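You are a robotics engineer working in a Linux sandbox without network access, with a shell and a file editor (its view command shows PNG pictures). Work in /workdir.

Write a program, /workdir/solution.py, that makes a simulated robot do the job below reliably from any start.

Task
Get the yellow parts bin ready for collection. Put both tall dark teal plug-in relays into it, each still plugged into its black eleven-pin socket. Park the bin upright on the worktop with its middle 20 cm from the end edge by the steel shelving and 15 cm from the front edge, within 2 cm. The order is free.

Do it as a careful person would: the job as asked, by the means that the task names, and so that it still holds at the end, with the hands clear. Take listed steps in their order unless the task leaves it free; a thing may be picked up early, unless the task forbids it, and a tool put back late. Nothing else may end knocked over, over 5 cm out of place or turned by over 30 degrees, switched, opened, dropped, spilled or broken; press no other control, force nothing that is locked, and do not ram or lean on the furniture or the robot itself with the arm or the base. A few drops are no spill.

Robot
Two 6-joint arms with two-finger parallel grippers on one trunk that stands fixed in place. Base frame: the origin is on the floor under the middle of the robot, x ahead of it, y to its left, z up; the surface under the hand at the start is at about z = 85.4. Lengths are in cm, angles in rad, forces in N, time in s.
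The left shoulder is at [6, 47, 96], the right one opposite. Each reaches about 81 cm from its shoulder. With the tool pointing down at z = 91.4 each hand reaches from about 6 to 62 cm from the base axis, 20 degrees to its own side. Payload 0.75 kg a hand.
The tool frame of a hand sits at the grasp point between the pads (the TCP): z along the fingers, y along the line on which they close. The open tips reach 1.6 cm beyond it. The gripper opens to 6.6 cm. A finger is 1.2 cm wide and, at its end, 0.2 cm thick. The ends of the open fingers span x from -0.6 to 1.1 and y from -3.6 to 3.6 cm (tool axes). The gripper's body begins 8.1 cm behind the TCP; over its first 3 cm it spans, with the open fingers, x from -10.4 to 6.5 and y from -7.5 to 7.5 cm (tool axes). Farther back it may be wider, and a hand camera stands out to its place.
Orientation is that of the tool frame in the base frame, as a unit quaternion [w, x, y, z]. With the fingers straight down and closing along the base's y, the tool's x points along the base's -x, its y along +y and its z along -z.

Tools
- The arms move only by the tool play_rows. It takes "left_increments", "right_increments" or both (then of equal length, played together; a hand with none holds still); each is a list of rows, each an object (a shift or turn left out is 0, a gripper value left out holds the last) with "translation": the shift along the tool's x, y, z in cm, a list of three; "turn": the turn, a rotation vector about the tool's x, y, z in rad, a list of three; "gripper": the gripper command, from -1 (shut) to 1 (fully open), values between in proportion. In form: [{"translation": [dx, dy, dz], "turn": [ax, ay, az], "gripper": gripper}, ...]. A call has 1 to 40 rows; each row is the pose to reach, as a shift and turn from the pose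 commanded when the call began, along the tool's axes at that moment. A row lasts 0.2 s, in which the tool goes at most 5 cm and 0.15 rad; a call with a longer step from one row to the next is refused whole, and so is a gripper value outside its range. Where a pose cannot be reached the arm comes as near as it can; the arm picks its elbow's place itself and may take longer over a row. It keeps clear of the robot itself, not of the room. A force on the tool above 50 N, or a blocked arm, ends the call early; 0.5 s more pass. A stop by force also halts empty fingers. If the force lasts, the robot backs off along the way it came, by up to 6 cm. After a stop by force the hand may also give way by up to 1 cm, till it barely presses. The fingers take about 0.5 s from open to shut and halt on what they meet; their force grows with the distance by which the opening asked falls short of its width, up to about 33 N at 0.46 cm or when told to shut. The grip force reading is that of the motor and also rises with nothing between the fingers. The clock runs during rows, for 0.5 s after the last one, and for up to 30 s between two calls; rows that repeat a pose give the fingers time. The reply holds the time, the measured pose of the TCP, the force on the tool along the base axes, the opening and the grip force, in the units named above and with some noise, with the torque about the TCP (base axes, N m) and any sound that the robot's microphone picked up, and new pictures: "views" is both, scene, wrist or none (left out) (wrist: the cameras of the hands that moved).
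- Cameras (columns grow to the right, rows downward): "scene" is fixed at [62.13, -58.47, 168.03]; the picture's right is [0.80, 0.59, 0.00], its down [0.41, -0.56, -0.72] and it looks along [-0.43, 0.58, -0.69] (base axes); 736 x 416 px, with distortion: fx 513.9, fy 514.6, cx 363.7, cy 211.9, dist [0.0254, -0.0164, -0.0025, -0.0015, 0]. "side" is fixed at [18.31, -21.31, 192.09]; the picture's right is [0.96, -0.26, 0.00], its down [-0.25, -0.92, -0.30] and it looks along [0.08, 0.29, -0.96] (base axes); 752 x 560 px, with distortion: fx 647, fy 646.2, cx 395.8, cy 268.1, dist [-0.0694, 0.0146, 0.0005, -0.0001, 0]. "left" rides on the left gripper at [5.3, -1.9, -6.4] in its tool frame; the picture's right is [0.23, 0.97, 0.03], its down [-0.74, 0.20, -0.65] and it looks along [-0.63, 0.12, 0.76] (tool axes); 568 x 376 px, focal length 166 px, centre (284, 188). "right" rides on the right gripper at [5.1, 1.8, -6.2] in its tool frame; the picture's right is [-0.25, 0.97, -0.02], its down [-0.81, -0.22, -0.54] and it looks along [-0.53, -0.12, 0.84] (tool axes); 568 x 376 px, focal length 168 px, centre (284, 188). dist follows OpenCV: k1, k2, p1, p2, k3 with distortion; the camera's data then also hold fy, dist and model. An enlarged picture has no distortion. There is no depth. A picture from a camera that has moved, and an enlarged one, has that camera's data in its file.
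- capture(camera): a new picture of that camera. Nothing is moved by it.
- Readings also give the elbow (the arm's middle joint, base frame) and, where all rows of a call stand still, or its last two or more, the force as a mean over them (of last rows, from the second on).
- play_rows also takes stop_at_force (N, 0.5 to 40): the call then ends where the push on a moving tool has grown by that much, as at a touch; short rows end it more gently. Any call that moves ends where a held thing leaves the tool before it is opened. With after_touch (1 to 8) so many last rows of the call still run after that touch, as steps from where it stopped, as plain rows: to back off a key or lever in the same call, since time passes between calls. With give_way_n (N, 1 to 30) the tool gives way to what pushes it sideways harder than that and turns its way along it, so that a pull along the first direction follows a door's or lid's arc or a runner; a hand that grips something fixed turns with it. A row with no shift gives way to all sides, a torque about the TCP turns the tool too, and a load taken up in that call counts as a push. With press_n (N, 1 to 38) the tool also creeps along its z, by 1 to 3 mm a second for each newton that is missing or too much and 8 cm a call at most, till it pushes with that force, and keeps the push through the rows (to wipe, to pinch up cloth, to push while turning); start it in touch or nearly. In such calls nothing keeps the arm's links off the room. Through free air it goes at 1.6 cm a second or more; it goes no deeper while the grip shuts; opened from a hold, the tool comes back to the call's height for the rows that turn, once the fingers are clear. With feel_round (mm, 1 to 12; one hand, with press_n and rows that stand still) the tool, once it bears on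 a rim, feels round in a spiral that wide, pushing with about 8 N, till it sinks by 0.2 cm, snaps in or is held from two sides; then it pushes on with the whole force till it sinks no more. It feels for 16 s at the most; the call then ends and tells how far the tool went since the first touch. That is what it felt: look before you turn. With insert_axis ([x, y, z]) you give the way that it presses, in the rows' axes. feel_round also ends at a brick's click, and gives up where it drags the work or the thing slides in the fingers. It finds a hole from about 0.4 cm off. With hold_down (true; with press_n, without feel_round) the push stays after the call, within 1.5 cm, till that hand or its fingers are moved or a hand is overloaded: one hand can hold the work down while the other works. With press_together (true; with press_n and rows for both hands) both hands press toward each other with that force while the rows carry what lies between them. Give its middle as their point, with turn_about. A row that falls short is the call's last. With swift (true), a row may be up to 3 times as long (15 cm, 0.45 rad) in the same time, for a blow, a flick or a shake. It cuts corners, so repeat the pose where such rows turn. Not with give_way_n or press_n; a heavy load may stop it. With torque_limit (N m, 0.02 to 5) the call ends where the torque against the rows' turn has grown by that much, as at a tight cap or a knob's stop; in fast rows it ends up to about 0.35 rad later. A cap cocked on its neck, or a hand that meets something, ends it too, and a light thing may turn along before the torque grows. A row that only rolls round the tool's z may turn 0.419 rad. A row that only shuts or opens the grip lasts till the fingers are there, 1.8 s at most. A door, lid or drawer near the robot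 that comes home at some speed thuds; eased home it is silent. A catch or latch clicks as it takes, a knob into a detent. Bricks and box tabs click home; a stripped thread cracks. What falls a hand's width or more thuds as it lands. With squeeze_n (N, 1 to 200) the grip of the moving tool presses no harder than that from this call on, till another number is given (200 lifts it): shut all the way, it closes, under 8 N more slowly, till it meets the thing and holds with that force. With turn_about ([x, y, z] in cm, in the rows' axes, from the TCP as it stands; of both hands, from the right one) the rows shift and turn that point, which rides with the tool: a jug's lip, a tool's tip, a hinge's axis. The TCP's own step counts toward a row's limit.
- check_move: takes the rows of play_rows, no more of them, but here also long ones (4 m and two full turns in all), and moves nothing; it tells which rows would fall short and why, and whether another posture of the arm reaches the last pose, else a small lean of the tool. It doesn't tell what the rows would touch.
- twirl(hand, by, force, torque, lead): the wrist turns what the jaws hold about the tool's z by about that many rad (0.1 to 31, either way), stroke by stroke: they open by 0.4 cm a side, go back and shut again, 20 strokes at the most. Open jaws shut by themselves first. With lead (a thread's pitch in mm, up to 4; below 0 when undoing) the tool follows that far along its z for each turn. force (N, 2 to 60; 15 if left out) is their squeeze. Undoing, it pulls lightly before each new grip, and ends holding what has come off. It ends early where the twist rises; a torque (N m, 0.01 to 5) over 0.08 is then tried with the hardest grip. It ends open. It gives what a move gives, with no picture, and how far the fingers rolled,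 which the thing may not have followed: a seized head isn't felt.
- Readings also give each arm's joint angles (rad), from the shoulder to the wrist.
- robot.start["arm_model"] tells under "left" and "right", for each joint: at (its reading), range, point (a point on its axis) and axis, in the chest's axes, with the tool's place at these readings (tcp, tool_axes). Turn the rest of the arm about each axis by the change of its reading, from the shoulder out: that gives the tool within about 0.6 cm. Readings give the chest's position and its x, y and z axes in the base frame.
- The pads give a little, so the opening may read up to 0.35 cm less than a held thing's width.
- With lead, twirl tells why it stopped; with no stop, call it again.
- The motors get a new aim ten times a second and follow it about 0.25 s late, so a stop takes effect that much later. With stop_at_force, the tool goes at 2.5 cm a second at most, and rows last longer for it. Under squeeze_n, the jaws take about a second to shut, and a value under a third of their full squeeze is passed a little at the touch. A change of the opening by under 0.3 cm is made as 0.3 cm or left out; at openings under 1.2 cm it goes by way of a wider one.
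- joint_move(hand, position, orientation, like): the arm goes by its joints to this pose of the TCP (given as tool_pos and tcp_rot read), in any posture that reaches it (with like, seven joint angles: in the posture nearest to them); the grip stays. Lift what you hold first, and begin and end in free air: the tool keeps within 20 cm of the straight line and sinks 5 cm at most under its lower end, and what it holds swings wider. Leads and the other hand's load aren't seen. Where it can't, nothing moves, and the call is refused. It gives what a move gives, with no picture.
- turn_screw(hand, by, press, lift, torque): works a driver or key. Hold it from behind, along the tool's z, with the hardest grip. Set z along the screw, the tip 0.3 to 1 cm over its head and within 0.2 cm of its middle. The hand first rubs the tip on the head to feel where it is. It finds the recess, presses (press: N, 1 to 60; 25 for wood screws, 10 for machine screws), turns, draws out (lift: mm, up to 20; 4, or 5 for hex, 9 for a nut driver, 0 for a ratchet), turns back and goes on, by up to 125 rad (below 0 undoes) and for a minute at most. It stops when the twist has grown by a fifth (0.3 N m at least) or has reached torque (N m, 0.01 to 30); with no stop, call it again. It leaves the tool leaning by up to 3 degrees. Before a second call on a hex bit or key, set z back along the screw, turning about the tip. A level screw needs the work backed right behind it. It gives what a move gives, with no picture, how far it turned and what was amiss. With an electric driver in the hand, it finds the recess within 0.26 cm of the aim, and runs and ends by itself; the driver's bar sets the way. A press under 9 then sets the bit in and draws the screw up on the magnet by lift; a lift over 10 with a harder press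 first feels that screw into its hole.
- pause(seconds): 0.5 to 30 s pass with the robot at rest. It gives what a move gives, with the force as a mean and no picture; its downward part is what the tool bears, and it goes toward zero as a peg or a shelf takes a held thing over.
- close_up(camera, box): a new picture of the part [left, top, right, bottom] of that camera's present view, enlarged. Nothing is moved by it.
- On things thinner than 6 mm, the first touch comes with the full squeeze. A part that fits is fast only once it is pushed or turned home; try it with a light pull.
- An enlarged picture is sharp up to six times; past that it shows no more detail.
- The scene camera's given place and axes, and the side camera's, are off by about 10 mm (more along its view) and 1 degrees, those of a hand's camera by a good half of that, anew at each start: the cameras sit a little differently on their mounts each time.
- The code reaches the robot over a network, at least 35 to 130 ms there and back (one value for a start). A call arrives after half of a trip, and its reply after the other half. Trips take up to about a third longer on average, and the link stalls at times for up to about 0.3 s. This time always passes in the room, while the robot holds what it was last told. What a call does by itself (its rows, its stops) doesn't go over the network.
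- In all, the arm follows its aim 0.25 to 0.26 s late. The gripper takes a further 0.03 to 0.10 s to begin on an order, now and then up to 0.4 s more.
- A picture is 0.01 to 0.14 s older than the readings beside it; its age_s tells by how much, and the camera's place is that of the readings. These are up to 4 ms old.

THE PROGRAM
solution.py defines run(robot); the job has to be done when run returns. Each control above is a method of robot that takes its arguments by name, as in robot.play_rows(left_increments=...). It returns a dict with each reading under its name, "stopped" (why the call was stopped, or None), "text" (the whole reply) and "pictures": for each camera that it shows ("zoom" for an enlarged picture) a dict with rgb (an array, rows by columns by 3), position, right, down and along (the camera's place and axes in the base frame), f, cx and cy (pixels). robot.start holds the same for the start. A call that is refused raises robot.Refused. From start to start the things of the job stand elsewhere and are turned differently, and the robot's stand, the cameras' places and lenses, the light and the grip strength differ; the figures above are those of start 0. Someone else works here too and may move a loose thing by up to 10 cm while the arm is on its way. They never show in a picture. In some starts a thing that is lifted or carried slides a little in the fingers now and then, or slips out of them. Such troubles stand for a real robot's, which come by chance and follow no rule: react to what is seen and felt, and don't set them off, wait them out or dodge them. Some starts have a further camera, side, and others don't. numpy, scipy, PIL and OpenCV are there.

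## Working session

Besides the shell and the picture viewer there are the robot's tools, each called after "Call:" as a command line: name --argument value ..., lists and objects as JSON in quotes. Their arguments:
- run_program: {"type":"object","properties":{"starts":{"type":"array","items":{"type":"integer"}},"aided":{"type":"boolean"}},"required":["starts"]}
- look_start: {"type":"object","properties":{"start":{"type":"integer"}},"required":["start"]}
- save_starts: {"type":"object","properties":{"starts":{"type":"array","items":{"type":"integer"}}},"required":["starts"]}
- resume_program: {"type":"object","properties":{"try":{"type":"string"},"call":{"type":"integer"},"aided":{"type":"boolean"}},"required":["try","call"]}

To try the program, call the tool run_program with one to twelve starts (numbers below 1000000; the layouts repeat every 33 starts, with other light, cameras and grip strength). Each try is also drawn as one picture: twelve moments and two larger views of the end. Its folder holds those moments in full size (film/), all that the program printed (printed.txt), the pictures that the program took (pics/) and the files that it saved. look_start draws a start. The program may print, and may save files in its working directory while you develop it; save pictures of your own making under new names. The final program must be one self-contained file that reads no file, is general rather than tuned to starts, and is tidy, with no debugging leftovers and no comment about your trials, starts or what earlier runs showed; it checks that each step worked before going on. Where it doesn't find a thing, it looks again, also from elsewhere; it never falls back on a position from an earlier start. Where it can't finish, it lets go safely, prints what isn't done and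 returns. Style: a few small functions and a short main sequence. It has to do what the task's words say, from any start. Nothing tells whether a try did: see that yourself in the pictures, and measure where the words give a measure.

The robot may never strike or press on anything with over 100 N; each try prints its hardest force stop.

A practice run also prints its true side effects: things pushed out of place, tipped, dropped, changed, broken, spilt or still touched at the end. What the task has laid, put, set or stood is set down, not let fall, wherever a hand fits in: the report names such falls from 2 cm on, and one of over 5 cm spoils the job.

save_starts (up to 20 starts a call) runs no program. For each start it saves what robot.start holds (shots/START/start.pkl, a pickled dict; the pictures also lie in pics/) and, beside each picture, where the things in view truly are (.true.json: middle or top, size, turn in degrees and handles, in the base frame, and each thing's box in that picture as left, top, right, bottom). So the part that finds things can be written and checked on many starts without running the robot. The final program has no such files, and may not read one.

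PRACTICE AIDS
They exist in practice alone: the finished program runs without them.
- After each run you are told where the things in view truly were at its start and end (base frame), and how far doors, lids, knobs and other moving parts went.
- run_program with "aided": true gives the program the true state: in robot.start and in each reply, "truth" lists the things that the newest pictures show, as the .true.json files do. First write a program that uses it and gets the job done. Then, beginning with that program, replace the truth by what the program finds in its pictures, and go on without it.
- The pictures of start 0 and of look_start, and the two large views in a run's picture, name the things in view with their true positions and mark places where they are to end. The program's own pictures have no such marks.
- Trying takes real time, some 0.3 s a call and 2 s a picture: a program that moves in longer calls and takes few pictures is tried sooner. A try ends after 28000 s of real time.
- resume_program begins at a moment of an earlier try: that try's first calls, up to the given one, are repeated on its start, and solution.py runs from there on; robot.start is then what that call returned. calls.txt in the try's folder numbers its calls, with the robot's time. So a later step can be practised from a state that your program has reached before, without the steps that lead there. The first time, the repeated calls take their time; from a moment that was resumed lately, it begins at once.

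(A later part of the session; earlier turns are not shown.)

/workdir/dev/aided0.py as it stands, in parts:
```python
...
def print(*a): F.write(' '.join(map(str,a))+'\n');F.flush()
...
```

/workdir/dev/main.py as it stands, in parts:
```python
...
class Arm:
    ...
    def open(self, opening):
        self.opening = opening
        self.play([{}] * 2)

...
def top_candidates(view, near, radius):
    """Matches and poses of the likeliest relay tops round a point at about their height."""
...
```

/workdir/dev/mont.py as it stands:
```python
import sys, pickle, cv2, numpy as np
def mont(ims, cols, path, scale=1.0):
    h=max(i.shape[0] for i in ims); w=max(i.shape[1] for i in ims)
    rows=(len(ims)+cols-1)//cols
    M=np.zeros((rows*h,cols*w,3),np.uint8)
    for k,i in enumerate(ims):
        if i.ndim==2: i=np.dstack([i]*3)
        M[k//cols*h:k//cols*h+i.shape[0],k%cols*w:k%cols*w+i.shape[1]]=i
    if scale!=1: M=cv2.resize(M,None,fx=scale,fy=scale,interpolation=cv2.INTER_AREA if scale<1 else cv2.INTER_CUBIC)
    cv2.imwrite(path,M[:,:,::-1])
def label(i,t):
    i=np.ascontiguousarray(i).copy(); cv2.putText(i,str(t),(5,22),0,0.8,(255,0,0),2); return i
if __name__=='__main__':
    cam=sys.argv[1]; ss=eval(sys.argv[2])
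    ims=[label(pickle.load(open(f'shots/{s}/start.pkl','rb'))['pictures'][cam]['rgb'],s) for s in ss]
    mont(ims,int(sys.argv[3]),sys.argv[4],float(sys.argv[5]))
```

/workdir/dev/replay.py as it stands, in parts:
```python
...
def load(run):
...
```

```bash
cd /workdir && cat dev/main.py
```

```text
"""Park the yellow bin and put both teal relays, with their sockets, into it.

The left hand slides the bin to its place. No hand reaches both the relays and that place, so the
right hand stands each relay on the bare worktop between the arms and the left one takes it on.
Lengths are in cm, angles in rad.
"""
from itertools import product

import cv2
import numpy as np
from scipy import ndimage
from scipy.optimize import least_squares, minimize
from scipy.spatial.transform import Rotation

UP = np.array([0.0, 0.0, 1.0])
TOOL_LENGTH, WRIST_REACH, OPEN = 20.0, 59.5, 6.6
FINGERTIP = np.array([0.85, 3.35, 1.6])
FINGER_HULL = np.array([[x, y, z] for xs, ys, z in (((-0.9, 1.4), (3.1, 3.8), 1.8), ((-2.6, 2.4), (3.1, 6.2), -4.5),
                                                    ((-4, 0), (3.1, 7.5), -7)) for x in xs for y in ys])

# The worktop's frame is at its front corner by the shelving, with x to the back and y to the left.
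ROUGH_TOP_Z, CLEAR_Z = 85.2, 105.0
WORKTOP = np.array([[0, -200, -3], [80, 0, 0]])
PARK, ASIDE = (15.0, -20.0), (15.0, -14.0)

# The bin's frame is under its middle, with x from its low front to its back.
BIN_WALL, BIN_RIM, BIN_FLOOR = 7.25, 12.5, 0.4
BIN = np.array([[-11.6, -BIN_WALL, 0], [11.6, BIN_WALL, BIN_RIM]])

# The frame of a relay's top is at its middle, with x along the socket and y toward the label.
RELAY_HEIGHT, STANDING_GRIP, LYING_GRIP = 8.1, 6.4, 3.3
RELAY_HULL = np.array([[x, y, z] for x in (-2.2, 2.2) for y in (-2.2, 2.2) for z in (0.3, -6)])
BUTTON = np.array([0, -0.5, 0.4])


class NotDone(Exception):
    """A step that could not be finished."""


class Pose:
    """A place and a turn about the vertical."""

    def __init__(self, at, yaw):
        self.at, self.yaw = np.array(at, float), float(yaw)
        cos, sin = np.cos(yaw), np.sin(yaw)
        self.axes = np.array([[cos, sin, 0], [-sin, cos, 0], [0, 0, 1]])

    def point(self, *local):
        return self.at + np.array(local) @ self.axes

    def local(self, points):
        return (points - self.at) @ self.axes.T


class Relay(Pose):
    """Where to grip a relay and the heading across which the fingers close."""

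    def __init__(self, at, yaw, lying):
        super().__init__(at, yaw)
        self.lying = lying


def grid(xs, ys, z):
    return np.stack(np.broadcast_arrays(xs[:, None], ys[None, :], float(z)), axis=-1)


def apart(a, b):
    """Level distance between two points."""
    return np.hypot(*(a - b)[:2])


def at_height(point, z):
    return np.array([point[0], point[1], z], float)


def nearest_angle(angle, near, period):
    return angle + period * round((near - angle) / period)


def downward(yaw, lean=0.0):
    """Fingers down and closing across the heading yaw, their tips leaning out along it."""
    return Rotation.from_euler("ZY", [yaw, np.pi - lean])


def miss(eye, rays, corners):
    """How far each ray passes outside the box with these two corners; negative where it hits."""
    i, j = [1, 2, 0], [2, 0, 1]
    size, half = np.abs(rays) + 1e-9, (corners[1] - corners[0]) / 2
    gap = np.abs(np.cross(eye - corners.mean(0), rays)) - half[i] * size[:, j] - half[j] * size[:, i]
    return (gap / np.hypot(size[:, i], size[:, j])).max(-1)


class View:
    """A picture from a hand's camera; clear marks what the open fingers do not hide."""

    def __init__(self, picture, arm):
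        self.rgb = cv2.GaussianBlur(np.asarray(picture["rgb"], np.float32), (0, 0), 0.7)
        self.hand = arm.at
        self.at = np.array(picture["position"]) + arm.turn.apply(arm.camera_shift)
        self.axes = np.array([picture[name] for name in ("right", "down", "along")], float)
        self.f, self.centre = picture["f"], np.array([picture["cx"], picture["cy"]]) - 0.5
        self.clear = np.ones(self.rgb.shape[:2], np.uint8)
        for side in (-1, 1):
            self.hide(arm.at + arm.turn.apply(FINGER_HULL * [1, side, 1]))

    def hide(self, hull):
        cv2.fillConvexPoly(self.clear, cv2.convexHull(self.pixels(hull).astype(np.int32)), 0)

    def rays(self, pixels):
        rays = np.c_[(pixels - self.centre) / self.f, np.ones(len(pixels))] @ self.axes
        return rays / np.linalg.norm(rays, axis=1, keepdims=True)

    def pixels(self, points):
        seen = (points - self.at) @ self.axes.T
        return seen[..., :2] / np.maximum(seen[..., 2:], 0.1) * self.f + self.centre

    def sample(self, image, points, outside=0.0):
        where = np.clip(self.pixels(points), -9, 9999).astype(np.float32)
        return cv2.remap(image, where, None, cv2.INTER_LINEAR, borderValue=(outside,) * 4)


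class Arm:
    """One arm. Its joints are soft, so the hand (at, turn) rests a little off its command (aim, aim_turn)."""

    def __init__(self, robot, side):
        self.robot, self.side = robot, side
        self.shoulder = np.add(robot.start["chest position"], robot.start["arm_model"][side]["point"][1])
        self.opening, self.camera_shift = OPEN, np.zeros(3)
        self.read(robot.start)
        self.aim, self.aim_turn = self.at, self.turn
        self.first_view, self.first_turn = View(robot.start["pictures"][side], self), self.turn

    def read(self, reply):
        self.at = np.array(reply[f"{self.side}_tool_pos"])
        self.turn = Rotation.from_quat(np.roll(reply[f"{self.side}_tcp_rot"], -1))
        self.gap = reply[f"{self.side}_finger_gap"]

    def play(self, rows, **options):
        rows = [dict(row, gripper=2 * self.opening / OPEN - 1) for row in rows]
        reply = self.robot.play_rows(**{f"{self.side}_increments": rows}, **options)
        self.read(reply)
        if reply["stopped"] or "press_n" in options or np.linalg.norm(self.aim - self.at) > 3:
            self.aim, self.aim_turn = self.at, self.turn
        return not reply["stopped"]

    def open(self, opening):
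        self.opening = opening
        self.play([{}] * 2)

    def go(self, to, turn=None, step=3.5, **options):
        """One smooth straight move of at most step a row. False if it was stopped."""
        turn = self.aim_turn if turn is None else turn
        way, twist = self.aim_turn.inv().apply(to - self.aim), (self.aim_turn.inv() * turn).as_rotvec()
        count = min(40, 2 + int(np.pi / 2 * max(np.linalg.norm(way) / step, np.linalg.norm(twist) / 0.14)))
        parts = (1 - np.cos(np.arange(1, count + 1) * np.pi / count)) / 2
        self.aim, self.aim_turn = np.array(to, float), turn
        return self.play([{"translation": (way * t).tolist(), "turn": (twist * t).tolist()} for t in parts], **options)

    def lower(self, to, turn=None):
        """Go down gently till the readings are at a place. False if something is in the way."""
        top = self.at[2]
        for _ in range(3):
            free = self.go(self.aim + to - self.at, turn, step=1, stop_at_force=15)
            # At the outset the joints' friction turns round, which reads like a touch.
            if np.linalg.norm(to - self.at) < 0.6 or not (free or self.at[2] > top - 1.5):
                break
        return np.linalg.norm(to - self.at) < 1

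    def heading(self, point):
        return np.arctan2(*(point - self.shoulder)[1::-1])

    def reaches(self, point, turn):
        return np.linalg.norm(point - turn.apply(TOOL_LENGTH * UP) - self.shoulder) < WRIST_REACH

    def drawn_in(self, point, turn):
        """The point, or the next one toward the shoulder at its height that the hand reaches."""
        way = np.linspace(point, at_height(self.shoulder, point[2]), 200)
        return next((p for p in way if self.reaches(p, turn)), point)

    def rise(self, z):
        return self.aim[2] > z - 0.5 or self.go(self.drawn_in(at_height(self.aim, z), self.aim_turn))

    def travel(self, to, turn):
        """Go to a place, or as near as the arm reaches: up first, then across, then down."""
        if not self.rise(min(to[2], CLEAR_Z)):
            return False
        over = self.drawn_in(at_height(to, min(self.aim[2], CLEAR_Z)), turn)
        if over[2] > to[2] + 2 and apart(over, self.at) > 3 and not self.go(over, turn):
            return False
        return self.go(self.drawn_in(to, turn), turn)

    def look(self, point=None, zoom=2.0):
        """A new picture; given a point, the part round it, enlarged."""
        if point is None:
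            return View(self.robot.capture(camera=self.side)["pictures"][self.side], self)
        first = self.first_view
        middle = first.pixels(first.hand + (self.first_turn * self.turn.inv()).apply(point - self.at))
        size = np.array(first.rgb.shape[1::-1])
        corner = np.clip(middle - size / zoom / 2, 0, size - size / zoom)
        box = [int(edge) for edge in (*corner, *(corner + size / zoom))]
        return View(self.robot.close_up(camera=self.side, box=box)["pictures"]["zoom"], self)

    def look_from(self, place, turn):
        self.travel(np.array(place, float), turn)
        return self.look()


# ---------------------------------------------------------------- seeing

def camera_shift(arm, views):
    """Where the camera truly sits on the hand, from the open fingertips: they are dark in every view."""
    plane = grid(np.arange(-4, 4, 0.04), np.arange(-8, 8, 0.04), FINGERTIP[2])
    brightest = np.max([view.rgb.max(-1) for view in views], axis=0)
    dark = views[-1].sample(brightest, arm.at + plane @ arm.turn.as_matrix().T, 255) < 75
    patches, _ = ndimage.label(ndimage.binary_opening(dark, iterations=2))
    tips = []
    for side in (-1, 1):
        half = side * plane[..., 1] > 0
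        finger = plane[half & (patches == np.bincount(patches[half], minlength=2)[1:].argmax() + 1)]
        if not len(finger):
            return None
        tips.append(finger[np.argmax(finger[:, 0] - 0.7 * side * finger[:, 1])])
    span = tips[1] - tips[0]
    eye = arm.turn.inv().apply(views[-1].at - arm.at)
    shift = FINGERTIP * [1, 0, 1] + (eye - np.mean(tips, axis=0)) * 2 * FINGERTIP[1] / span[1] - eye
    return shift if abs(span[0]) < 0.4 and np.linalg.norm(shift) < 3 else None


def bin_masks(view):
    """The large, strongly yellow patches of a picture, and their convex hulls."""
    yellow = view.rgb[..., :2].min(-1) - view.rgb[..., 2]
    strong = max(90, np.percentile(yellow, 99.5))
    patches, _ = ndimage.label(ndimage.binary_opening(yellow > 0.42 * strong))
    large = np.flatnonzero(np.bincount(patches[(yellow > 0.7 * strong) & (patches > 0)]) > 100)
    hulls = np.zeros(patches.shape, np.uint8)
    for patch in large:
        cv2.fillConvexPoly(hulls, cv2.convexHull(np.argwhere(patches == patch)[:, ::-1].astype(np.int32)), 1)
    return np.isin(patches, large), hulls > 0


def bin_outline(view, box):
    """Rays along the bin's upper outline. Its outer walls mirror the worktop, so its foot is left out."""
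    patches, hulls = bin_masks(view)
    edge = patches & ~ndimage.binary_erosion(patches) & ~ndimage.binary_erosion(hulls, iterations=3)
    rays = view.rays(np.argwhere(edge & ndimage.binary_erosion(view.clear, iterations=3))[:, ::-1])
    return rays[miss(box.local(view.at), rays @ box.axes.T, BIN * [1, 1, 0]) > 0.5]


def rough_bin(views, near, spread):
    """The pose within spread of a guess at which the bin covers the yellow of the views best, or None."""
    samples = [(view.at, view.rays(14 * np.argwhere(view.clear[::14, ::14])[:, ::-1]),
                bin_masks(view)[1][::14, ::14][view.clear[::14, ::14] > 0]) for view in views]
    steps, best = np.arange(-4, 5), near
    for stride, twist in ((spread / 4, 0.2), (1.5, 0.1), (0.5, 0.03)):
        places, tried = best.at + grid(steps * stride, steps * stride, 0).reshape(-1, 3), []
        for yaw in best.yaw + twist * steps:
            axes = Pose(UP, yaw).axes
            wrong = 0.1 * np.linalg.norm(places - near.at, axis=1) + 3 * abs(yaw - near.yaw)
            for eye, rays, yellow in samples:
                gap = miss(((eye - places) @ axes.T)[:, None], rays @ axes.T, BIN)
                wrong += np.clip(np.where(yellow, gap, -0.5 * gap), 0, 2).sum(1)
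            tried.append((wrong.min(), Pose(places[wrong.argmin()], yaw)))
        wrong, best = min(tried, key=lambda t: t[0])
    return best if wrong < 0.5 * (sum(yellow.sum() for *_, yellow in samples) - 15) else None


def edge_points(view, frame, across, along):
    """Points on the straight edge, roughly along a frame's y, at which the pale worktop begins."""
    across, along = np.arange(*across, 0.2), np.arange(*along, 0.4)
    points = frame.at + grid(across, along, 0) @ frame.axes
    grey = np.log(view.sample(view.rgb.min(-1), points, np.nan) + 20)
    rise = np.nan_to_num(ndimage.gaussian_filter(grey, (1.5, 1), order=(1, 0), truncate=2.5))
    columns = np.arange(len(along))
    slants = np.round(np.outer(np.arange(-0.5, 0.5, 0.01), columns - columns.mean())).astype(int)
    lines = np.clip(np.arange(len(across))[:, None, None] + slants, 3, len(across) - 4).reshape(-1, len(along))
    line = lines[np.clip(rise[lines, columns], 0, 0.15).sum(1).argmax()]
    rows = line + rise[line + np.arange(-3, 4)[:, None], columns].argmax(0) - 3
    return points[rows, columns][(rise[rows, columns] > 0.06) & (np.abs(rows - line) < 3)]


def worktop_edges(view):
    """A rough pose of the worktop and rays along its front and end edges, or None."""
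    front = edge_points(view, Pose(ROUGH_TOP_Z * UP, 0), (8, 46), (-5, 38))
    if len(front) < 30:
        return None
    slope, offset = np.polyfit(front[:, 1], front[:, 0], 1)
    frame = Pose([offset, 0, ROUGH_TOP_Z], -np.arctan(slope) - np.pi / 2)
    end = edge_points(view, frame, (-64, -28), (0.5, 24))
    if len(end) < 20:
        return None
    corner = frame.point(np.median(frame.local(end)[:, 0]), 0, 0)
    return Pose(corner, frame.yaw + np.pi / 2), view.rays(view.pixels(np.vstack([front, end])))


def fit_boxes(views, sizes, poses, outlines, z_weight):
    """Fit boxes that share a level to their outlines in each view, along with each view's own error.

    Gives their poses, or None if the outlines do not bear them out.
    """
    def unpack(x):
        places = x[1:1 + 3 * len(poses)].reshape(-1, 3)
        return [Pose([*p[:2], x[0]], p[2]) for p in places], x[1 + places.size:].reshape(-1, 6)

    def misses(x):
        fitted, errors = unpack(x)
        turns = Rotation.from_rotvec(errors[:, :3]).as_matrix()
        eyes = [view.hand + error[3:] + turn @ (view.at - view.hand) for view, error, turn in zip(views, errors, turns)]
        return [np.concatenate([miss(pose.local(eye), rays @ turn.T @ pose.axes.T, size)
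                                for eye, turn, rays in zip(eyes, turns, outline)])
                for size, pose, outline in zip(sizes, fitted, outlines)]

    def cost(x, scale):
        errors = unpack(x)[1]
        shared = errors.mean(0) * [1, 1, 1, 0, 0, 0]
        doubts = np.r_[np.ravel((errors - shared) * [50, 50, 50, 3, 3, 3]), shared[:3] * [20, 20, 12]]
        return np.r_[scale * np.arctan(np.concatenate(misses(x)) / scale), doubts, (x - guess) * weights]

    x = guess = np.r_[poses[0].at[2], np.ravel([[*p.at[:2], p.yaw] for p in poses]), np.zeros(6 * len(views))]
< truncated lines 319-362 >
....zeros(4), method="Nelder-Mead",
                 options={"initial_simplex": np.eye(5, 4), "xatol": 0.05, "maxfev": 150}).x
    top = Pose(button + x[:3] @ moves, yaw + 0.05 * x[3])
    return match(x, 1), Pose(top.point(*-BUTTON), top.yaw)


def top_candidates(view, near, radius):
    """Matches and poses of the likeliest relay tops round a point at about their height."""
    grey = np.log(view.rgb.min(-1) + 25)
    span = np.arange(-radius, radius, 0.1)
    points = near + grid(span, span, BUTTON[2])
    spots = -ndimage.gaussian_laplace(view.sample(grey, points, 4), 3.2)
    spots[spots < ndimage.maximum_filter(spots, 7)] = 0
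    rays = points.reshape(-1, 3)[np.argsort(-spots, axis=None)[:120]] - view.at
    buttons = view.at + rays[:, None] * np.linspace(0.85, 1.15, 7)[:, None]
    yaws = np.arange(-np.pi, np.pi, np.pi / 30)
    match = top_match(view, grey, buttons.reshape(-1, 3), yaws).reshape(len(rays), -1)
    found = []
    for spot in np.argsort(-match.max(1))[:4]:
        depth, turn = divmod(match[spot].argmax(), len(yaws))
        found.append(refine_top(view, grey, buttons[spot, depth], yaws[turn]))
    return found


def lying_candidate(view, worktop, near, radius):
    """Match and pose of the likeliest relay on its side: a teal body with free flanks on a black socket."""
    span = np.arange(-radius - 5, radius + 5, 0.2)
    points = at_height(near, worktop.at[2]) + grid(span, span, LYING_GRIP)
    seen = view.sample(view.clear, points) * (worktop.local(points)[..., 0] > 0.5)
    pale = np.percentile(view.rgb[view.clear > 0], 75, axis=0)
    red, green, blue = np.moveaxis(view.sample(view.rgb, points) / pale, -1, 0)
    dark = np.clip(2 - 5 * np.maximum(red, green), -1, 1) * seen
    teal = np.clip(3 * (np.minimum(green, blue) - red) / (green + 0.03), 0, 1) * seen * (blue < 1.6 * green)
    offsets, tried = grid(*[np.linspace(-5, 5, 51)] * 2, 0), []
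    for yaw in np.arange(-np.pi, np.pi, np.pi / 36):
        x, y, _ = np.moveaxis(Pose(0 * UP, yaw).local(offsets), -1, 0)
        long, wide = np.abs(x - 1) < 2.8, np.abs(y) < 1.75
        body, socket, sides, flanks = (part / part.sum() for part in (
            long & wide, (np.abs(x + 3) < 1.2) & wide, long & wide & (np.abs(y) > 1.1), long & ~wide & (np.abs(y) < 2.8)))
        colour = cv2.filter2D(teal, -1, body - socket)
        match = (0.4 * colour + 0.2 * cv2.filter2D(dark, -1, socket + sides - flanks)) * (colour > 0.1)
        tried.append((match.max(), Relay(points.reshape(-1, 3)[match.argmax()], yaw, True)))
    return max(tried, key=lambda t: t[0])


def see_relays(view, worktop, near, radius, may_lie):
    """The relays that show round a point; lying ones first, then the nearest.

    A standing one is gripped along its socket, whose ends keep other things away from the fingers.
    """
    top_z = max(near[2] - STANDING_GRIP, worktop.at[2]) + RELAY_HEIGHT
    relays = []
    for match, top in top_candidates(view, at_height(near, top_z), radius):
        if match > 0.6 and abs(top.at[2] - top_z) < 3.5:
            relays.append(Relay(top.point(0, 0, STANDING_GRIP - RELAY_HEIGHT), top.yaw + np.pi / 2, False))
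            view.hide(top.at + RELAY_HULL @ top.axes)
    if may_lie:
        match, relay = lying_candidate(view, worktop, near, radius)
        relays += [relay] if match > 0.35 else []
    return sorted(relays, key=lambda relay: (not relay.lying, apart(relay.at, near)))


# ---------------------------------------------------------------- getting ready

def rest(arm):
    side = np.sign(arm.shoulder[1])
    place = np.array([24, side * 31, ROUGH_TOP_Z + 27])
    if np.linalg.norm(place - arm.aim) > 1:
        arm.travel(place, downward(-side * 0.5))


def calibrate(arm, outlooks):
    views = [arm.first_view]
    for place, yaw in outlooks:
        views.append(arm.look_from(place, downward(yaw, 0.1)))
        shift = camera_shift(arm, views) if len(views) > 2 else None
        if shift is not None:
            arm.camera_shift = shift
            return


def get_ready(left, right):
    """Draw the left hand back from the shelving and find where both cameras sit."""
    if left.at[1] > 30:
        left.go(np.array([20, *left.at[1:]]))
        left.go(np.array([20, 26, left.at[2]]))
    rest(right)
    calibrate(left, [((27, 14, 115), 0), ((27, 26, 117), -0.4), ((32, 22, 114), 0.2)])
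    calibrate(right, [((36, -14, 110), 0.7), ((30, -12, 111), 0.3), ((38, -20, 112), 0.9)])


def find_worktop(left):
    for place in ((24, 26, 116), (18, 32, 115), (32, 18, 114)):
        edges = worktop_edges(left.look_from(place, downward(0)))
        if edges:
            return edges[0]
    raise NotDone("the worktop's corner was not found")


def close_in(arm, thing, grip, see, heights, steady):
    """Come down over a thing and, once two looks in a row agree, grip it. Gives its pose, or None."""
    height = heights[0]
    for _ in range(7):
        place, turn = grip(thing)
        last, thing = thing, arm.travel(place + height * UP, turn) and see(thing)
        if not thing or not arm.reaches(*grip(thing)):
            return None
        if height == heights[1] and apart(last.at, thing.at) < steady:
            if not arm.lower(*grip(thing)):
                return None
            arm.open(0)
            return thing
        height = heights[1] if apart(last.at, thing.at) < 3 else heights[0]


# ---------------------------------------------------------------- the bin

def survey(left, worktop):
    """The poses of the worktop and the bin, from views over the corner and along the front edge."""
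    for back, height in ((4, 27), (-1, 30), (8, 25)):
        views = [left.look_from(worktop.point(back, y, height), downward(worktop.yaw + yaw))
                 for y, yaw in ((-9, -0.2), (-22, -0.15), (-39, 0))]
        edges = [worktop_edges(view) for view in views]
        box = rough_bin(views, Pose(worktop.point(20, -33, 0), worktop.yaw), 20)
        if box and sum(map(bool, edges)) >= 2:
            outlines = [[e[1] if e else np.empty((0, 3)) for e in edges], [bin_outline(view, box) for view in views]]
            poses = fit_boxes(views, (WORKTOP, BIN), (worktop, box), outlines, 1.2)
            if poses:
                return poses
    raise NotDone("the bin or the worktop's edges could not be measured")


def wall_grip(arm, box):
    """Place and turn for pinching the near side wall, as close to its middle as the arm reaches."""
    side = np.sign(box.local(arm.shoulder)[1])
    grips = [(box.point(along, side * BIN_WALL, BIN_RIM - 1.3), downward(box.yaw, lean))
             for along, lean in ((0, 0), (0, 0.25), (-4, 0.25), (-8, 0.25), (-8, 0.5), (-8, 0.7))]
    return next(((place, turn) for place, turn in grips if arm.reaches(place + 6 * UP, turn)), grips[-1])


def slide_bin(arm, box, goal):
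    """Slide the pinched bin toward the front till it is level with the goal, then along to it."""
    held, turn, z = box.local(arm.at), arm.aim_turn, arm.aim[2]
    offset = goal.local(box.at)
    stops = [Pose(goal.point(0, offset[1], 0), goal.yaw)] if offset[0] > 1.5 and abs(offset[1]) > 3 else []
    for stop in [box, *stops, goal]:
        place, new_turn = at_height(stop.point(*held), z + 1.2), Rotation.from_euler("z", stop.yaw - box.yaw) * turn
        if not 0.1 < arm.gap < 1.2 or not arm.go(place, new_turn, step=1.5):
            return
    arm.go(at_height(arm.aim + place - arm.at, z), step=1)


def move_bin(arm, box, goal):
    seen = close_in(arm, box, lambda box: wall_grip(arm, box), lambda box: see_bin(arm.look(), box), (14, 6), 0.8)
    if seen:
        # The survey shares its errors with the goal, so it counts unless the bin has moved since.
        slide_bin(arm, box if apart(seen.at, box.at) < 2.5 else seen, goal)
    arm.open(OPEN)
    arm.rise(CLEAR_Z)


def park_bin(left, right, worktop, place, within):
    """Move the bin till a survey finds it at a place. Gives the poses of the worktop and the bin."""
    for tries_left in range(6, -1, -1):
        rest(right)
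        worktop, box = survey(left, worktop)
        goal = Pose(worktop.point(*place, 0), worktop.yaw)
        if apart(box.at, goal.at) < (within if tries_left > 2 else 1.6):
            return worktop, box
        if tries_left and left.reaches(*wall_grip(left, box)):
            move_bin(left, box, goal)
        elif tries_left:
            rest(left)
            move_bin(right, box, Pose(goal.point(0, goal.local(box.at)[1], 0), goal.yaw))
    raise NotDone("the bin is not at its place")


# ---------------------------------------------------------------- the relays

def relays_round(left, right, worktop, box, place, may_lie):
    """Look down at a place with the nearer hand. Gives the relays there that are outside the bin."""
    arm, other = sorted((left, right), key=lambda arm: apart(arm.shoulder, place))
    place = at_height(place, worktop.at[2] + STANDING_GRIP)
    rest(other)
    arm.travel(place + 19 * UP, downward(0))
    relays = see_relays(arm.look(place), worktop, place, 14 if may_lie else 20, may_lie)
    return [relay for relay in relays if np.any(np.abs(box.local(relay.at))[:2] > BIN[1, :2])]


def find_relay(left, right, worktop, box, last_places):
    """The next relay: round the places where one was let go, else the one nearest to the bin along the front."""
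    for place in last_places[::-1]:
        relays = [relay for shift in ((5, -4, 0), (0, 4, 0))
                  for relay in relays_round(left, right, worktop, box, place + shift, True)]
        if relays:
            return min(relays, key=lambda relay: apart(relay.at, box.at))
    for may_lie, back in ((False, 10), (False, 16), (True, 10), (True, 16)):
        for y in (-22, -4, -42, 10):
            relays = relays_round(left, right, worktop, box, worktop.point(back, y - worktop.at[1], 0), may_lie)
            if relays:
                return min(relays, key=lambda relay: apart(relay.at, box.at))
    raise NotDone("a relay was not found")


def relay_grip(arm, relay, lean):
    return relay.at, downward(nearest_angle(relay.yaw, arm.heading(relay.at), np.pi), lean)


def reaches_relay(arm, relay, lean):
    place, turn = relay_grip(arm, relay, lean)
    return arm.reaches(place + 5.5 * UP, turn)


def holds_relay(arm):
    return arm.opening == 0 and 2.9 < arm.gap < 4.1


def take_relay(arm, worktop, relay, lean):
    def see(last):
        for point in (last.at, None):
            relays = see_relays(arm.look(point), worktop, last.at, 12, last.lying)
            if relays:
                return relays[0]

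    return close_in(arm, relay, lambda relay: relay_grip(arm, relay, lean), see, (13, 5.5), 0.6) and holds_relay(arm)


def carry(arm, to, turn, lift):
    """Carry the held relay over to a place and press lightly till it rests. False if it is lost or blocked."""
    if not (arm.rise(to[2] + lift + 1) and arm.go(arm.drawn_in(to + lift * UP, turn), turn) and holds_relay(arm)):
        return False
    arm.lower(to + UP)
    for _ in range(5):
        before = arm.at[2]
        if before > to[2] + 3 or not holds_relay(arm):
            return False
        arm.play([{}] * 8, press_n=5, insert_axis=arm.aim_turn.inv().apply(-UP).tolist())
        if before - arm.at[2] < 0.5:
            break
    return holds_relay(arm)


def move_relay(arm, worktop, relay, target, lean, lift):
    """Set a relay down at a target, or back where it was if the way is blocked. False if it did not get there."""
    done = False
    if take_relay(arm, worktop, relay, lean):
        start, turn = arm.at, arm.aim_turn
        done = carry(arm, at_height(target.at, start[2] + BIN_FLOOR), relay_grip(arm, target, lean)[1], lift)
        if not done and holds_relay(arm):
            carry(arm, start, turn, lift)
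    arm.open(min(OPEN, max(5, arm.gap + 1)))
    arm.rise(worktop.at[2] + RELAY_HEIGHT + 4)
    arm.rise(CLEAR_Z)
    arm.open(OPEN)
    return done


def hand_over_plan(left, right, worktop, relay):
    """A place for the relay that both hands reach, and the lean that the right one needs."""
    for lean, back, y in product((0, 0.2, 0.35, 0.5), (10, 9, 8, 7), range(-46, -37)):
        spot = Relay(at_height(worktop.point(back, y, 0), relay.at[2]), worktop.yaw + np.pi / 2, relay.lying)
        beyond = Pose(spot.point(-1.5, 0, 0), spot.yaw)
        if reaches_relay(left, beyond, 0) and reaches_relay(right, spot, lean) and reaches_relay(right, relay, lean):
            return spot, lean
    raise NotDone("a relay is out of reach")


def look_into_bin(left, box):
    """The bin's pose, the area that dark things cover in it, and a free place on its floor."""
    view = left.look_from(box.point(1, 0, BIN_RIM + 15), downward(box.yaw, -0.1))
    box = see_bin(view, box)
    if not box:
        raise NotDone("the bin was lost from sight")
    floor = grid(np.arange(-11, 11, 0.2), np.arange(-6.4, 6.5, 0.2), 4)
    points = box.at + floor @ box.axes
    red = view.sample(view.rgb[..., 0].copy(), points)
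    taken = (red < 0.45 * np.percentile(red, 70)) & (view.sample(view.clear, points) > 0)
    room = 0.2 * ndimage.distance_transform_edt(~taken) if taken.any() else np.full(taken.shape, 9.0)
    merit = np.minimum(room, 5) - 0.3 * np.abs(np.abs(floor[..., 0]) - 4.5) + 0.02 * floor[..., 0]
    merit[(np.abs(floor[..., 0]) > 6.5) | (np.abs(floor[..., 1]) > 0.1)] = -9
    return box, taken.sum() * 0.2 ** 2, Pose(points.reshape(-1, 3)[merit.argmax()], box.yaw)


def load_relay(left, right, worktop, box):
    """Get one more relay into the bin. Gives the bin's pose."""
    box, covered, place = look_into_bin(left, box)
    relay, last_places = None, []
    for _ in range(10):
        relay = relay or find_relay(left, right, worktop, box, last_places[-2:])
        if abs(box.local(relay.at)[1]) < BIN_WALL + 9:
            box, covered, place = look_into_bin(left, park_bin(left, right, worktop, ASIDE, 1.5)[1])
        if reaches_relay(left, relay, 0):
            rest(right)
            move_relay(left, worktop, relay, place, 0, BIN_RIM + 2.5)
            relay, last_places = None, last_places + [left.at]
            box, now_covered, place = look_into_bin(left, box)
            if now_covered > covered + 7:
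                return box
        else:
            rest(left)
            spot, lean = hand_over_plan(left, right, worktop, relay)
            relay = spot if move_relay(right, worktop, relay, spot, lean, 3.8) else None
            last_places.append(right.at)
    raise NotDone("a relay is not in the bin")


def run(robot):
    left, right = Arm(robot, "left"), Arm(robot, "right")
    try:
        get_ready(left, right)
        worktop, box = park_bin(left, right, find_worktop(left), PARK, 0.9)
        box = load_relay(left, right, worktop, box)
        load_relay(left, right, worktop, box)
        park_bin(left, right, worktop, PARK, 1.2)
    except (NotDone, robot.Refused) as problem:
        print(f"Not done: {problem}.")
```

```bash
cd /workdir && cat dev/wrap.py dev/rep.py dev/show.py dev/replay.py dev/common.py dev/build.sh; ls runs | tail -30
```

```text
# ======== development logging
import pickle as _pk, time as _tm, traceback as _tb
np.set_printoptions(precision=2, suppress=True, linewidth=250)
_LOG, _OUT, _LAST = [], [], [None]
def _say(*a): _OUT.append(' '.join(map(str, a)))
def _fmt(x):
    if isinstance(x, Pose): return '<%.1f %.1f %.1f %.0fd%s>' % (*x.at, np.degrees(x.yaw), ' L' * getattr(x, 'lying', 0))
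    if isinstance(x, Arm): return x.side
    if isinstance(x, View): return 'V%s' % getattr(x, 'n', '?')
    if isinstance(x, (float, np.floating)): return '%.2f' % x
    if isinstance(x, np.ndarray): return str(x) if x.size < 7 else 'a%d' % len(x)
    if isinstance(x, Rotation): return 'R'
    if isinstance(x, (list, tuple)):
        s = '(' + ', '.join(map(_fmt, x)) + ')'
        return s if len(s) < 200 and '-200' not in s and '11.40' not in s else '..'
    return str(x)
def _trace(name):
    f = globals().get(name)
    if f is None: return
    def g(*a, **k):
        t = _tm.process_time(); r = f(*a, **k)
        _say('*', name, _fmt(a[:1]), '->', _fmt(r)); return r
    globals()[name] = g
for _n in 'camera_shift survey see_bin find_relay lying_candidate see_relays take_relay carry hand_over_plan look_into_bin'.split(): _trace(_n)
_vi = View.__init__
def _vinit(self, *a): _vi(self, *a); self.n = len(_LOG) - 1
View.__init__ = _vinit
class _Robot:
    def __init__(s, r): s._r, s.start, s.Refused = r, r.start, r.Refused; _LOG.append(('start', {}, r.start))
    def __getattr__(s, name):
        def call(**k):
            r = getattr(s._r, name)(**k); _LOG.append((name, k, r))
            if name == 'play_rows':
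                h = 'left' if 'left_increments' in k else 'right'
                extra = [l for l in r['text'].split('\n') if not l.startswith(('left_', 'right_', 'time', 'chest', 'stops so')) and 'joints allow' not in l]
                _say('  ', len(_LOG) - 1, r['time_s'], h[0], r[h + '_tool_pos'], 'gap', r[h + '_finger_gap'], r[h + '_grip_force'], 'Fz', r[h + '_contact_force'][2], *[o for o in k if 'incr' not in o], *[e[:75] for e in extra])
            cur = [(t['name'][:4], t['centre'], t['yaw'], t.get('tilt')) for t in r.get('truth', []) if t['name'] in ('parts bin', 'eleven-pin relay socket')]
            new = [c for c in cur if c not in (_LAST[0] or [])]
            if new: _say('      T', *new)
            if cur: _LAST[0] = cur
            return r
        return call
_run = run
def run(robot):
    try: _run(_Robot(robot))
    except Exception: _say(_tb.format_exc()); raise
    finally:
        open('out.txt', 'w').write('\n'.join(_OUT) + '\n'); _pk.dump(_LOG, open('log.pkl', 'wb'))
import sys,re,pickle,glob
sys.path.insert(0,'dev')
from common import *
full='-v' in sys.argv
for run in [a for a in sys.argv[1:] if a[0]!='-']:
  for d in sorted(glob.glob(f'runs/{run}'),key=lambda x:int(x.split('start')[1])):
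    out=open(d+'/out.txt').read().split('\n'); print('==',d)
    for i,l in enumerate(out):
        if re.search('stopped|out of reach|Error|heard|blocked|itself',l) or re.search(r'-> (None|False|\(\))$',l) or 'lying_c' in l or 'look_into' in l or (full and (l.startswith('*') or l.startswith('      T'))):
            print(re.sub(r' +',' ',l).replace("'",'')[:150])
            if 'left the tool' in l and not full and out[i+1].startswith('      T'): print(out[i+1][4:120])
import sys,pickle
sys.path.insert(0,'dev')
from mont import *
def pic(L,n):
    P=L[n][2]['pictures']; return P.get('zoom') or P.get(L[n][1].get('camera','left'))
if __name__=='__main__':
    run,cols,scale=sys.argv[1],int(sys.argv[2]),float(sys.argv[3])
    L=pickle.load(open(f'runs/{run}/log.pkl','rb'))
    mont([label(np.array(pic(L,int(n))['rgb']),n) for n in sys.argv[4:]],cols,'m.png',scale)
import sys,pickle,re
sys.path.insert(0,'dev')
from common import *
from main import *
class FakeRobot:
    def __init__(s,start): s.start=start
def load(run):
    L=pickle.load(open(f'runs/{run}/log.pkl','rb')); out=open(f'runs/{run}/out.txt').read()
    R=FakeRobot(L[0][2]); arms={s:Arm(R,s) for s in('left','right')}
    for s,v in re.findall(r'camera_shift \((\w+).*-> \[(.*)\]',out): arms[s].camera_shift=np.array(v.split(),float)
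    V={}; T={}; cur={}
    for n,(name,k,r) in enumerate(L):
        for s,a in arms.items():
            if s+'_tool_pos' in r: a.read(r)
        T[n]=r.get('truth')
        if name in('capture','close_up'):
            V[n]=View(r['pictures']['zoom' if name=='close_up' else k['camera']],arms[k['camera']]); V[n].side=k["camera"]; V[n].turn=arms[k["camera"]].turn; V[n].n=n
    return L,V,T,out
def draw(im,view,pts,col,k=1):
    for p in view.pixels(np.array(pts)): cv2.circle(im,(int(round((p[0]+.5)*k-.5)),int(round((p[1]+.5)*k-.5))),1,col,-1)
import sys; sys.path.insert(0,'dev'); sys.path.insert(0,'.')
from summ import *
from mont import *
np.set_printoptions(precision=2,suppress=True,linewidth=200)
def true_bench(T):
    w=[t for t in T if t['name']=='sorting worktop'][0]
    S=[t['centre'] for t in T if t['name']=='eleven-pin relay socket']
    d=np.mean(S,0)[:2]-w['top'][:2]
    a=np.arctan2(d[1],d[0])-np.radians(160.6)
    U=np.array([np.cos(a),np.sin(a),0]);V=np.array([-U[1],U[0],0])
    return np.array(w['top'])-30.1*U+75.25*V,a
def true_bin(T):
    b=[t for t in T if t['name']=='parts bin'][0]
    return np.array(b['centre'])-[0,0,6.27],np.radians(b['yaw']+90)
#!/bin/bash
cd /workdir; cat dev/main.py dev/wrap.py $1 > solution.py; python3 -c "import solution"
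003_start0
004_start13
005_start0
006_start1
006_start10
006_start16
006_start7
007_start1
007_start2
008_start11
008_start12
008_start3
008_start4
008_start5
008_start6
008_start8
008_start9
009_start0
009_start11
009_start2
009_start4
009_start9
```

```bash
cd /workdir && sed -n 315,366p dev/main.py
```

```text
        doubts = np.r_[np.ravel((errors - shared) * [50, 50, 50, 3, 3, 3]), shared[:3] * [20, 20, 12]]
        return np.r_[scale * np.arctan(np.concatenate(misses(x)) / scale), doubts, (x - guess) * weights]

    x = guess = np.r_[poses[0].at[2], np.ravel([[*p.at[:2], p.yaw] for p in poses]), np.zeros(6 * len(views))]
    weights = np.r_[z_weight, np.full(len(x) - 1, 0.1)]
    for scale in (2, 0.7, 0.3):
        x = least_squares(cost, x, args=(scale,), x_scale="jac", ftol=1e-4, max_nfev=40).x
    if abs(x[0] - guess[0]) < 3 and all(np.sum(np.abs(m) < 0.4) > max(40, 0.6 * len(m)) for m in misses(x)):
        return unpack(x)[0]


def see_bin(view, near):
    """The bin's pose from one close view, or None."""
    box = rough_bin([view], near, 12)
    poses = box and fit_boxes([view], [BIN], [box], [[bin_outline(view, box)]], 6)
    return poses and poses[0]


def top_pattern():
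    """Points round the white button and label of a relay's top, from the button, and steps outward from them."""
    angles = np.arange(16) * np.pi / 8
    ring = np.c_[np.cos(angles), np.sin(angles), 0 * angles]
    points, outward = [BUTTON + 0.5 * ring], [0.22 * ring]
    for side in (-1, 1):
        points += [np.linspace([-1.3, 1.06 + side * 0.48, 0], [1.3, 1.06 + side * 0.48, 0], 8),
                   np.linspace([side * 1.5, 0.76, 0], [side * 1.5, 1.36, 0], 8)]
        outward += [np.tile([0, 0.12 * side, 0], (8, 1)), np.tile([0.12 * side, 0, 0], (8, 1))]
    return np.vstack(points) - BUTTON, np.vstack(outward)


def top_match(view, grey, buttons, yaws, width=1.0):
    """How well a relay's top shows for each place of its button and each yaw; 1 at best."""
    points, outward = top_pattern()
    axes = np.array([Pose(UP, yaw).axes for yaw in yaws])
    inner, outer = (view.sample(grey, buttons[:, None] + ((points + shift * outward) @ axes).reshape(-1, 3), 4)
                    .reshape(len(buttons), len(yaws), 6, 8) for shift in (-width, width))
    contrast = np.tanh(3 * (inner - outer)).mean(-1)
    return 0.7 * contrast.mean(-1) + 0.3 * contrast.min(-1) - inner.std((-1, -2))


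def refine_top(view, grey, button, yaw):
    """The best match near a rough one, and its pose. The pattern's size tells the height."""
    moves = np.array([[0.1, 0, 0], [0, 0.1, 0], 0.5 * (button - view.at) / (button - view.at)[2]])

    def match(x, width):
        return top_match(view, grey, button + x[None, :3] @ moves, [yaw + 0.05 * x[3]], width)[0, 0]

    x = minimize(lambda x: -match(x, 1) - match(x, 0.4), np.zeros(4), method="Nelder-Mead",
                 options={"initial_simplex": np.eye(5, 4), "xatol": 0.05, "maxfev": 150}).x
    top = Pose(button + x[:3] @ moves, yaw + 0.05 * x[3])
    return match(x, 1), Pose(top.point(*-BUTTON), top.yaw)
```

```bash
cd /workdir && grep -n -E '^ +(5[5-9]|6[0-6]|13[3-9]|14[0-2]) ' runs/009_start2/out.txt | cut -c1-220; python3 - <<'E'
import pickle
L=pickle.load(open('/workdir/runs/009_start2/log.pkl','rb'))
print(L[61][2]['text']); print(L[61][1])
E
python3 dev/rep.py -v 009_start0 | sed -n 1,75p
```

```text
63:   55 84.1 r [37.12, 2.81, 104.54] gap 6.57 0.1 Fz -0.3
64:   56 88.2 r [24.07, -30.55, 111.83] gap 6.57 0.0 Fz 6.3
65:   57 91.8 l [35.96, 5.26, 105.77] gap 6.57 0.2 Fz -15.5
67:   59 93.8 l [37.88, 2.43, 98.43] gap 6.57 0.0 Fz 4.9
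69:   61 96.2 l [37.84, 2.36, 96.67] gap 6.57 0.1 Fz -9.6 stop_at_force stopped in row 5 (left hand): the force on the tool changed by as much as w
71:   62 97.1 l [37.91, 2.37, 97.25] gap 6.57 0.0 Fz 0.4
72:   63 98.1 l [37.87, 2.44, 98.58] gap 6.57 0.1 Fz -10.9
73:   64 99.7 l [36.24, 4.57, 103.52] gap 6.57 0.1 Fz -6.3
74:   65 100.6 l [36.24, 4.6, 103.7] gap 6.57 0.0 Fz 0.0
75:   66 105.0 l [43.56, 23.23, 113.56] gap 6.57 0.0 Fz -18.1
167:   134 208.9 l [37.92, 2.43, 98.64] gap 6.57 0.1 Fz 4.3
169:   136 211.0 l [37.84, 2.3, 97.68] gap 6.57 0.1 Fz -9.2 stop_at_force stopped in row 4 (left hand): the force on the tool changed by as much as w
170:   137 212.2 l [37.83, 2.31, 97.64] gap 6.57 0.2 Fz -11.1 stop_at_force stopped in row 3 (left hand): the force on the tool changed by as much as w
171:   138 213.5 l [37.81, 2.29, 97.6] gap 6.57 0.0 Fz -10.1 stop_at_force stopped in row 4 (left hand): the force on the tool changed by as much as w
173:   139 214.5 l [37.81, 2.29, 97.62] gap 6.57 0.0 Fz -10.7
174:   140 216.1 l [36.19, 4.51, 103.39] gap 6.57 0.1 Fz -8.4
175:   141 217.1 l [36.19, 4.51, 103.4] gap 6.57 0.2 Fz -7.7
176:   142 221.4 l [43.57, 23.28, 113.01] gap 6.57 0.1 Fz -2.2
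time_s: 96.2
left_tool_pos: [37.84, 2.36, 96.67]
left_tcp_rot: [-0.001, 0.746, 0.666, -0.003]
left_contact_force: [-13.9, 20.2, -9.6]
left_torque: [-0.28, -0.34, 0.01]
left_finger_gap: 6.57
left_grip_force: 0.1
left_joint angles: [0.949, 0.763, 0.0, 0.707, 0.005, 1.674, -0.733]
left_elbow: [20.6, 26.71, 113.61]
right_tool_pos: [24.08, -30.7, 111.81]
right_tcp_rot: [-0.005, -0.254, 0.967, -0.006]
right_contact_force: [-1.5, -1.3, -2.7]
right_torque: [0.23, -0.24, -0.05]
right_finger_gap: 6.57
right_grip_force: 0.0
right_joint angles: [0.74, -0.354, 0.0, 1.74, -0.007, 1.772, 0.225]
right_elbow: [2.39, -50.29, 126.21]
left joints allow a turn about the tool's z of: [2.269, -3.665]
chest position: [0.0, -0.01, 96.0]
chest axes: [[1.0, 0.0, 0.0], [0.0, 1.0, 0.0], [0.0, 0.0, 1.0]]
stopped in row 5 (left hand): the force on the tool changed by as much as was asked; the commanded pose now lies on the row's line, as far along as the tool got
{'left_increments': [{'translation': [-0.0022668262831484817, -0.0006327516513432994, 0.1091617604377326], 'turn': [-1.867471563531497e-20, 0.0, -0.00015249062544659466], 'gripper': 1.0}, {'translation': [-0.008912824667504916, -0.0024878856260056974, 0.42920784817543767], 'turn': [-7.342621153213994e-20, 0.0, -0.000599570517664867], 'gripper': 1.0}, {'translation': [-0.01948508134620704, -0.0054389776093677995, 0.9383276512349581], 'turn': [-1.6052326372623139e-19, 0.0, -0.0013107719208345972], 'gripper': 1.0}, {'translation': [-0.03326311449808154, -0.009284915559673567, 1.6018254963980425], 'turn': [-2.7403035204524616e-19, 0.0, -0.0022376276346456575], 'gripper': 1.0}, {'translation': [-0.04930797393310453, -0.013763605161322637, 2.3744851019988604], 'turn': [-4.06212155999576e-19, 0.0, -0.003316973973903313], 'gripper': 1.0}, {'translation':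 [-0.06652622899616308, -0.018569831119347135, 3.2036509927960855], 'turn': [-5.480607040904923e-19, 0.0, -0.004475255269291315], 'gripper': 1.0}, {'translation': [-0.08374448405922165, -0.02337605707737164, 4.032816883593312], 'turn': [-6.899092521814089e-19, 0.0, -0.005633536564679319], 'gripper': 1.0}, {'translation': [-0.09978934349424462, -0.027854746679020704, 4.805476489194128], 'turn': [-8.220910561357385e-19, 0.0, -0.006712882903936973], 'gripper': 1.0}, {'translation': [-0.11356737664611913, -0.03170068462932647, 5.468974334357213], 'turn': [-9.355981444547534e-19, 0.0, -0.007639738617748034], 'gripper': 1.0}, {'translation': [-0.12413963332482127, -0.03465177661268858, 5.9780941374167345], 'turn': [-1.0226951966488449e-18, 0.0, -0.008350940020917765], 'gripper': 1.0}, {'translation': [-0.1307856317091777, -0.03650691058735098, 6.298140225154439], 'turn': [-1.0774466925456699e-18, 0.0, -0.008798019913136036], 'gripper': 1.0}, {'translation': [-0.13305245799232618, -0.037139662238694277, 6.407301985592172], 'turn': [-1.0961214081809848e-18, 0.0, -0.008950510538582632], 'gripper': 1.0}], 'stop_at_force': 15}
== runs/009_start0
 T (elev, [32.4, -17.2, 86.6], -87.0, 0) (part, [35.7, 9.4, 91.7], -87.0, 0) (elev, [32.6, -21.4, 86.6], -87.0, 0)
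* camera_shift (left) -> None
* camera_shift (left) -> [-0.12 -0.23 0.94]
* camera_shift (right) -> [-0.17 0.05 0.11]
* survey (left) -> (<21.3 48.3 85.2 4d>, <36.3 9.7 85.2 4d>)
* see_bin (V22) -> <36.0 10.2 85.2 1d>
* see_bin (V24) -> <35.7 9.8 85.2 0d>
 T (part, [35.7, 9.6, 91.8], -87.0, 1)
 T (part, [35.4, 9.9, 92.0], -87.0, 1)
 T (part, [37.0, 29.0, 91.9], -87.0, 1)
 T (part, [37.1, 29.1, 91.8], -87.0, 1)
 T (part, [37.1, 29.1, 91.7], -87.0, 0)
* survey (left) -> (<21.4 48.5 85.2 4d>, <37.6 29.6 85.2 3d>)
* see_bin (V40) -> <37.3 29.6 85.3 1d>
* look_into_bin (left) -> (<37.3 29.6 85.3 1d>, 1.88, <41.9 29.7 89.3 1d>)
* see_relays (V43) -> (<32.5 -20.6 92.2 92d>, <32.4 -16.5 92.4 92d>)
* find_relay (left) -> <32.4 -16.5 92.4 92d>
* hand_over_plan (left) -> (<34.2 3.2 92.4 94d>, 0.20)
* see_relays (V45) -> (<32.4 -16.7 92.3 92d>, <32.5 -20.7 92.1 91d>)
* see_relays (V47) -> (<32.4 -16.7 92.0 92d>, <32.5 -20.8 92.0 91d>)
 T (elev, [32.5, -17.2, 86.6], -87.0, 0)
* take_relay (right) -> True
 T (elev, [32.2, -17.6, 89.9], -87.0, 2)
 T (elev, [34.5, 2.3, 89.9], -86.0, 1)
 T (elev, [34.4, 2.7, 88.3], -86.0, 1)
 T (elev, [34.5, 2.9, 86.6], -86.0, 0)
* carry (right) -> True
* see_relays (V62) -> (<35.0 3.3 91.8 91d>)
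* see_relays (V64) -> ()
* see_relays (V65) -> ()
* take_relay (left) -> None
* see_bin (V70) -> <37.3 29.7 85.3 1d>
* look_into_bin (left) -> (<37.3 29.7 85.3 1d>, 2.64, <41.9 29.8 89.3 1d>)
* lying_candidate (V73) -> (-0.00, <20.6 -19.2 88.5 -180d L>)
* see_relays (V73) -> (<34.4 3.6 92.7 93d>)
* lying_candidate (V76) -> (-0.00, <15.6 -11.2 88.5 -180d L>)
* see_relays (V76) -> (<34.8 3.5 91.9 92d>)
* find_relay (left) -> <34.4 3.6 92.7 93d>
* see_relays (V78) -> (<35.0 3.4 91.8 91d>)
* see_relays (V80) -> ()
* see_relays (V81) -> ()
* take_relay (left) -> None
* see_bin (V86) -> <37.3 29.7 85.4 1d>
* look_into_bin (left) -> (<37.3 29.7 85.4 1d>, 2.24, <41.9 29.8 89.4 1d>)
* lying_candidate (V89) -> (0.00, <20.5 -19.2 88.5 -180d L>)
* see_relays (V89) -> (<34.4 3.6 92.7 94d>)
* lying_candidate (V92) -> (-0.00, <15.5 -11.2 88.5 -180d L>)
* see_relays (V92) -> (<34.9 3.5 91.8 92d>)
* find_relay (left) -> <34.4 3.6 92.7 94d>
* see_relays (V94) -> (<35.0 3.4 91.8 91d>)
* see_relays (V96) -> (<34.8 3.1 91.6 91d>)
 T (elev, [34.7, 2.9, 86.6], -86.0, 0)
* take_relay (left) -> True
 T (elev, [33.2, 5.2, 102.5], -87.0, 1)
 T (elev, [41.8, 29.3, 101.1], 3.0, 4)
 T (elev, [41.6, 29.5, 89.4], 5.0, 3)
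 T (elev, [41.7, 29.5, 88.1], 5.0, 3)
 T (elev, [41.9, 29.4, 87.2], 5.0, 2)
* carry (left) -> True
 T (elev, [41.9, 29.4, 87.0], 5.0, 0)
* see_bin (V111) -> <37.2 29.6 85.4 1d>
* look_into_bin (left) -> (<37.2 29.6 85.4 1d>, 16.28, <32.8 29.5 89.4 1d>)
* see_bin (V113) -> <37.2 29.6 85.5 1d>
* look_into_bin (left) -> (<37.2 29.6 85.5 1d>, 16.00, <32.8 29.6 89.5 1d>)
* see_relays (V116) -> (<32.5 -20.6 92.4 92d>)
* find_relay (left) -> <32.5 -20.6 92.4 92d>
* hand_over_plan (left) -> (<34.2 3.2 92.4 94d>, 0.20)
* see_relays (V118) -> (<32.7 -20.9 92.2 92d>)
* see_relays (V120) -> (<32.6 -21.0 92.1 91d>)
 T (elev, [32.9, -21.4, 86.6], -87.0, 0)
* take_relay (right) -> True
 T (elev, [32.3, -21.9, 92.0], -87.0, 2)
 T (elev, [34.4, 2.2, 92.9], -85.0, 1)
 T (elev, [34.6, 2.7, 88.4], -85.0, 1)
```

```bash
cd /workdir && python3 dev/show.py 009_start0 2 1 62 64 65 96 && cat > dev/t30.py <<'E'
import sys; sys.path.insert(0,'dev')
from replay import *
L,V,T,out=load('009_start0')
for n in (62,64,65,80,81,96):
    v=V[n]
    print(n,v.hand,[(round(float(m),2),p.at,round(np.degrees(p.yaw))) for m,p in top_candidates(v,np.array([35,3.3,93.5]),12)])
E
python3 dev/t30.py
```

```text
62 [ 33.84   3.75 105.62] [(0.94, array([34.99,  3.35, 93.49]), 1), (0.25, array([45.53, -9.28, 90.23]), 117), (0.24, array([41.39, -8.33, 92.77]), -50), (0.21, array([41.67, 12.63, 90.61]), -124)]
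64 [34.83  3.17 96.76] [(0.76, array([34.78,  3.15, 93.33]), 0), (0.28, array([31.71,  2.52, 93.44]), 9), (0.24, array([37.44,  8.76, 92.37]), 142), (0.21, array([38.06,  1.05, 93.91]), -141)]
65 [34.83  3.17 96.76] [(0.55, array([34.76,  3.16, 93.37]), 0), (0.19, array([41.18, 10.34, 93.72]), 111), (0.17, array([30.51,  8.05, 94.2 ]), 166), (0.21, array([37.42,  2.14, 94.14]), 8)]
80 [34.88  3.23 97.07] [(0.59, array([34.8 ,  2.99, 93.04]), 1), (0.27, array([42.98,  3.94, 93.88]), 79), (0.24, array([37.37,  8.83, 92.66]), 142), (0.29, array([32.77,  2.18, 93.32]), -179)]
81 [34.88  3.23 97.07] [(0.6, array([34.77,  3.16, 93.36]), 1), (0.25, array([32.68,  1.31, 92.14]), 178), (0.23, array([35.94, -4.43, 94.14]), 88), (0.36, array([31.79, -3.89, 93.63]), 84)]
96 [34.91  3.15 96.98] [(0.74, array([34.76,  3.17, 93.37]), 1), (0.33, array([39.37, -1.88, 93.43]), 5), (0.14, array([32.69,  1.74, 92.9 ]), -178), (0.25, array([43.65,  3.52, 93.24]), 80)]
```

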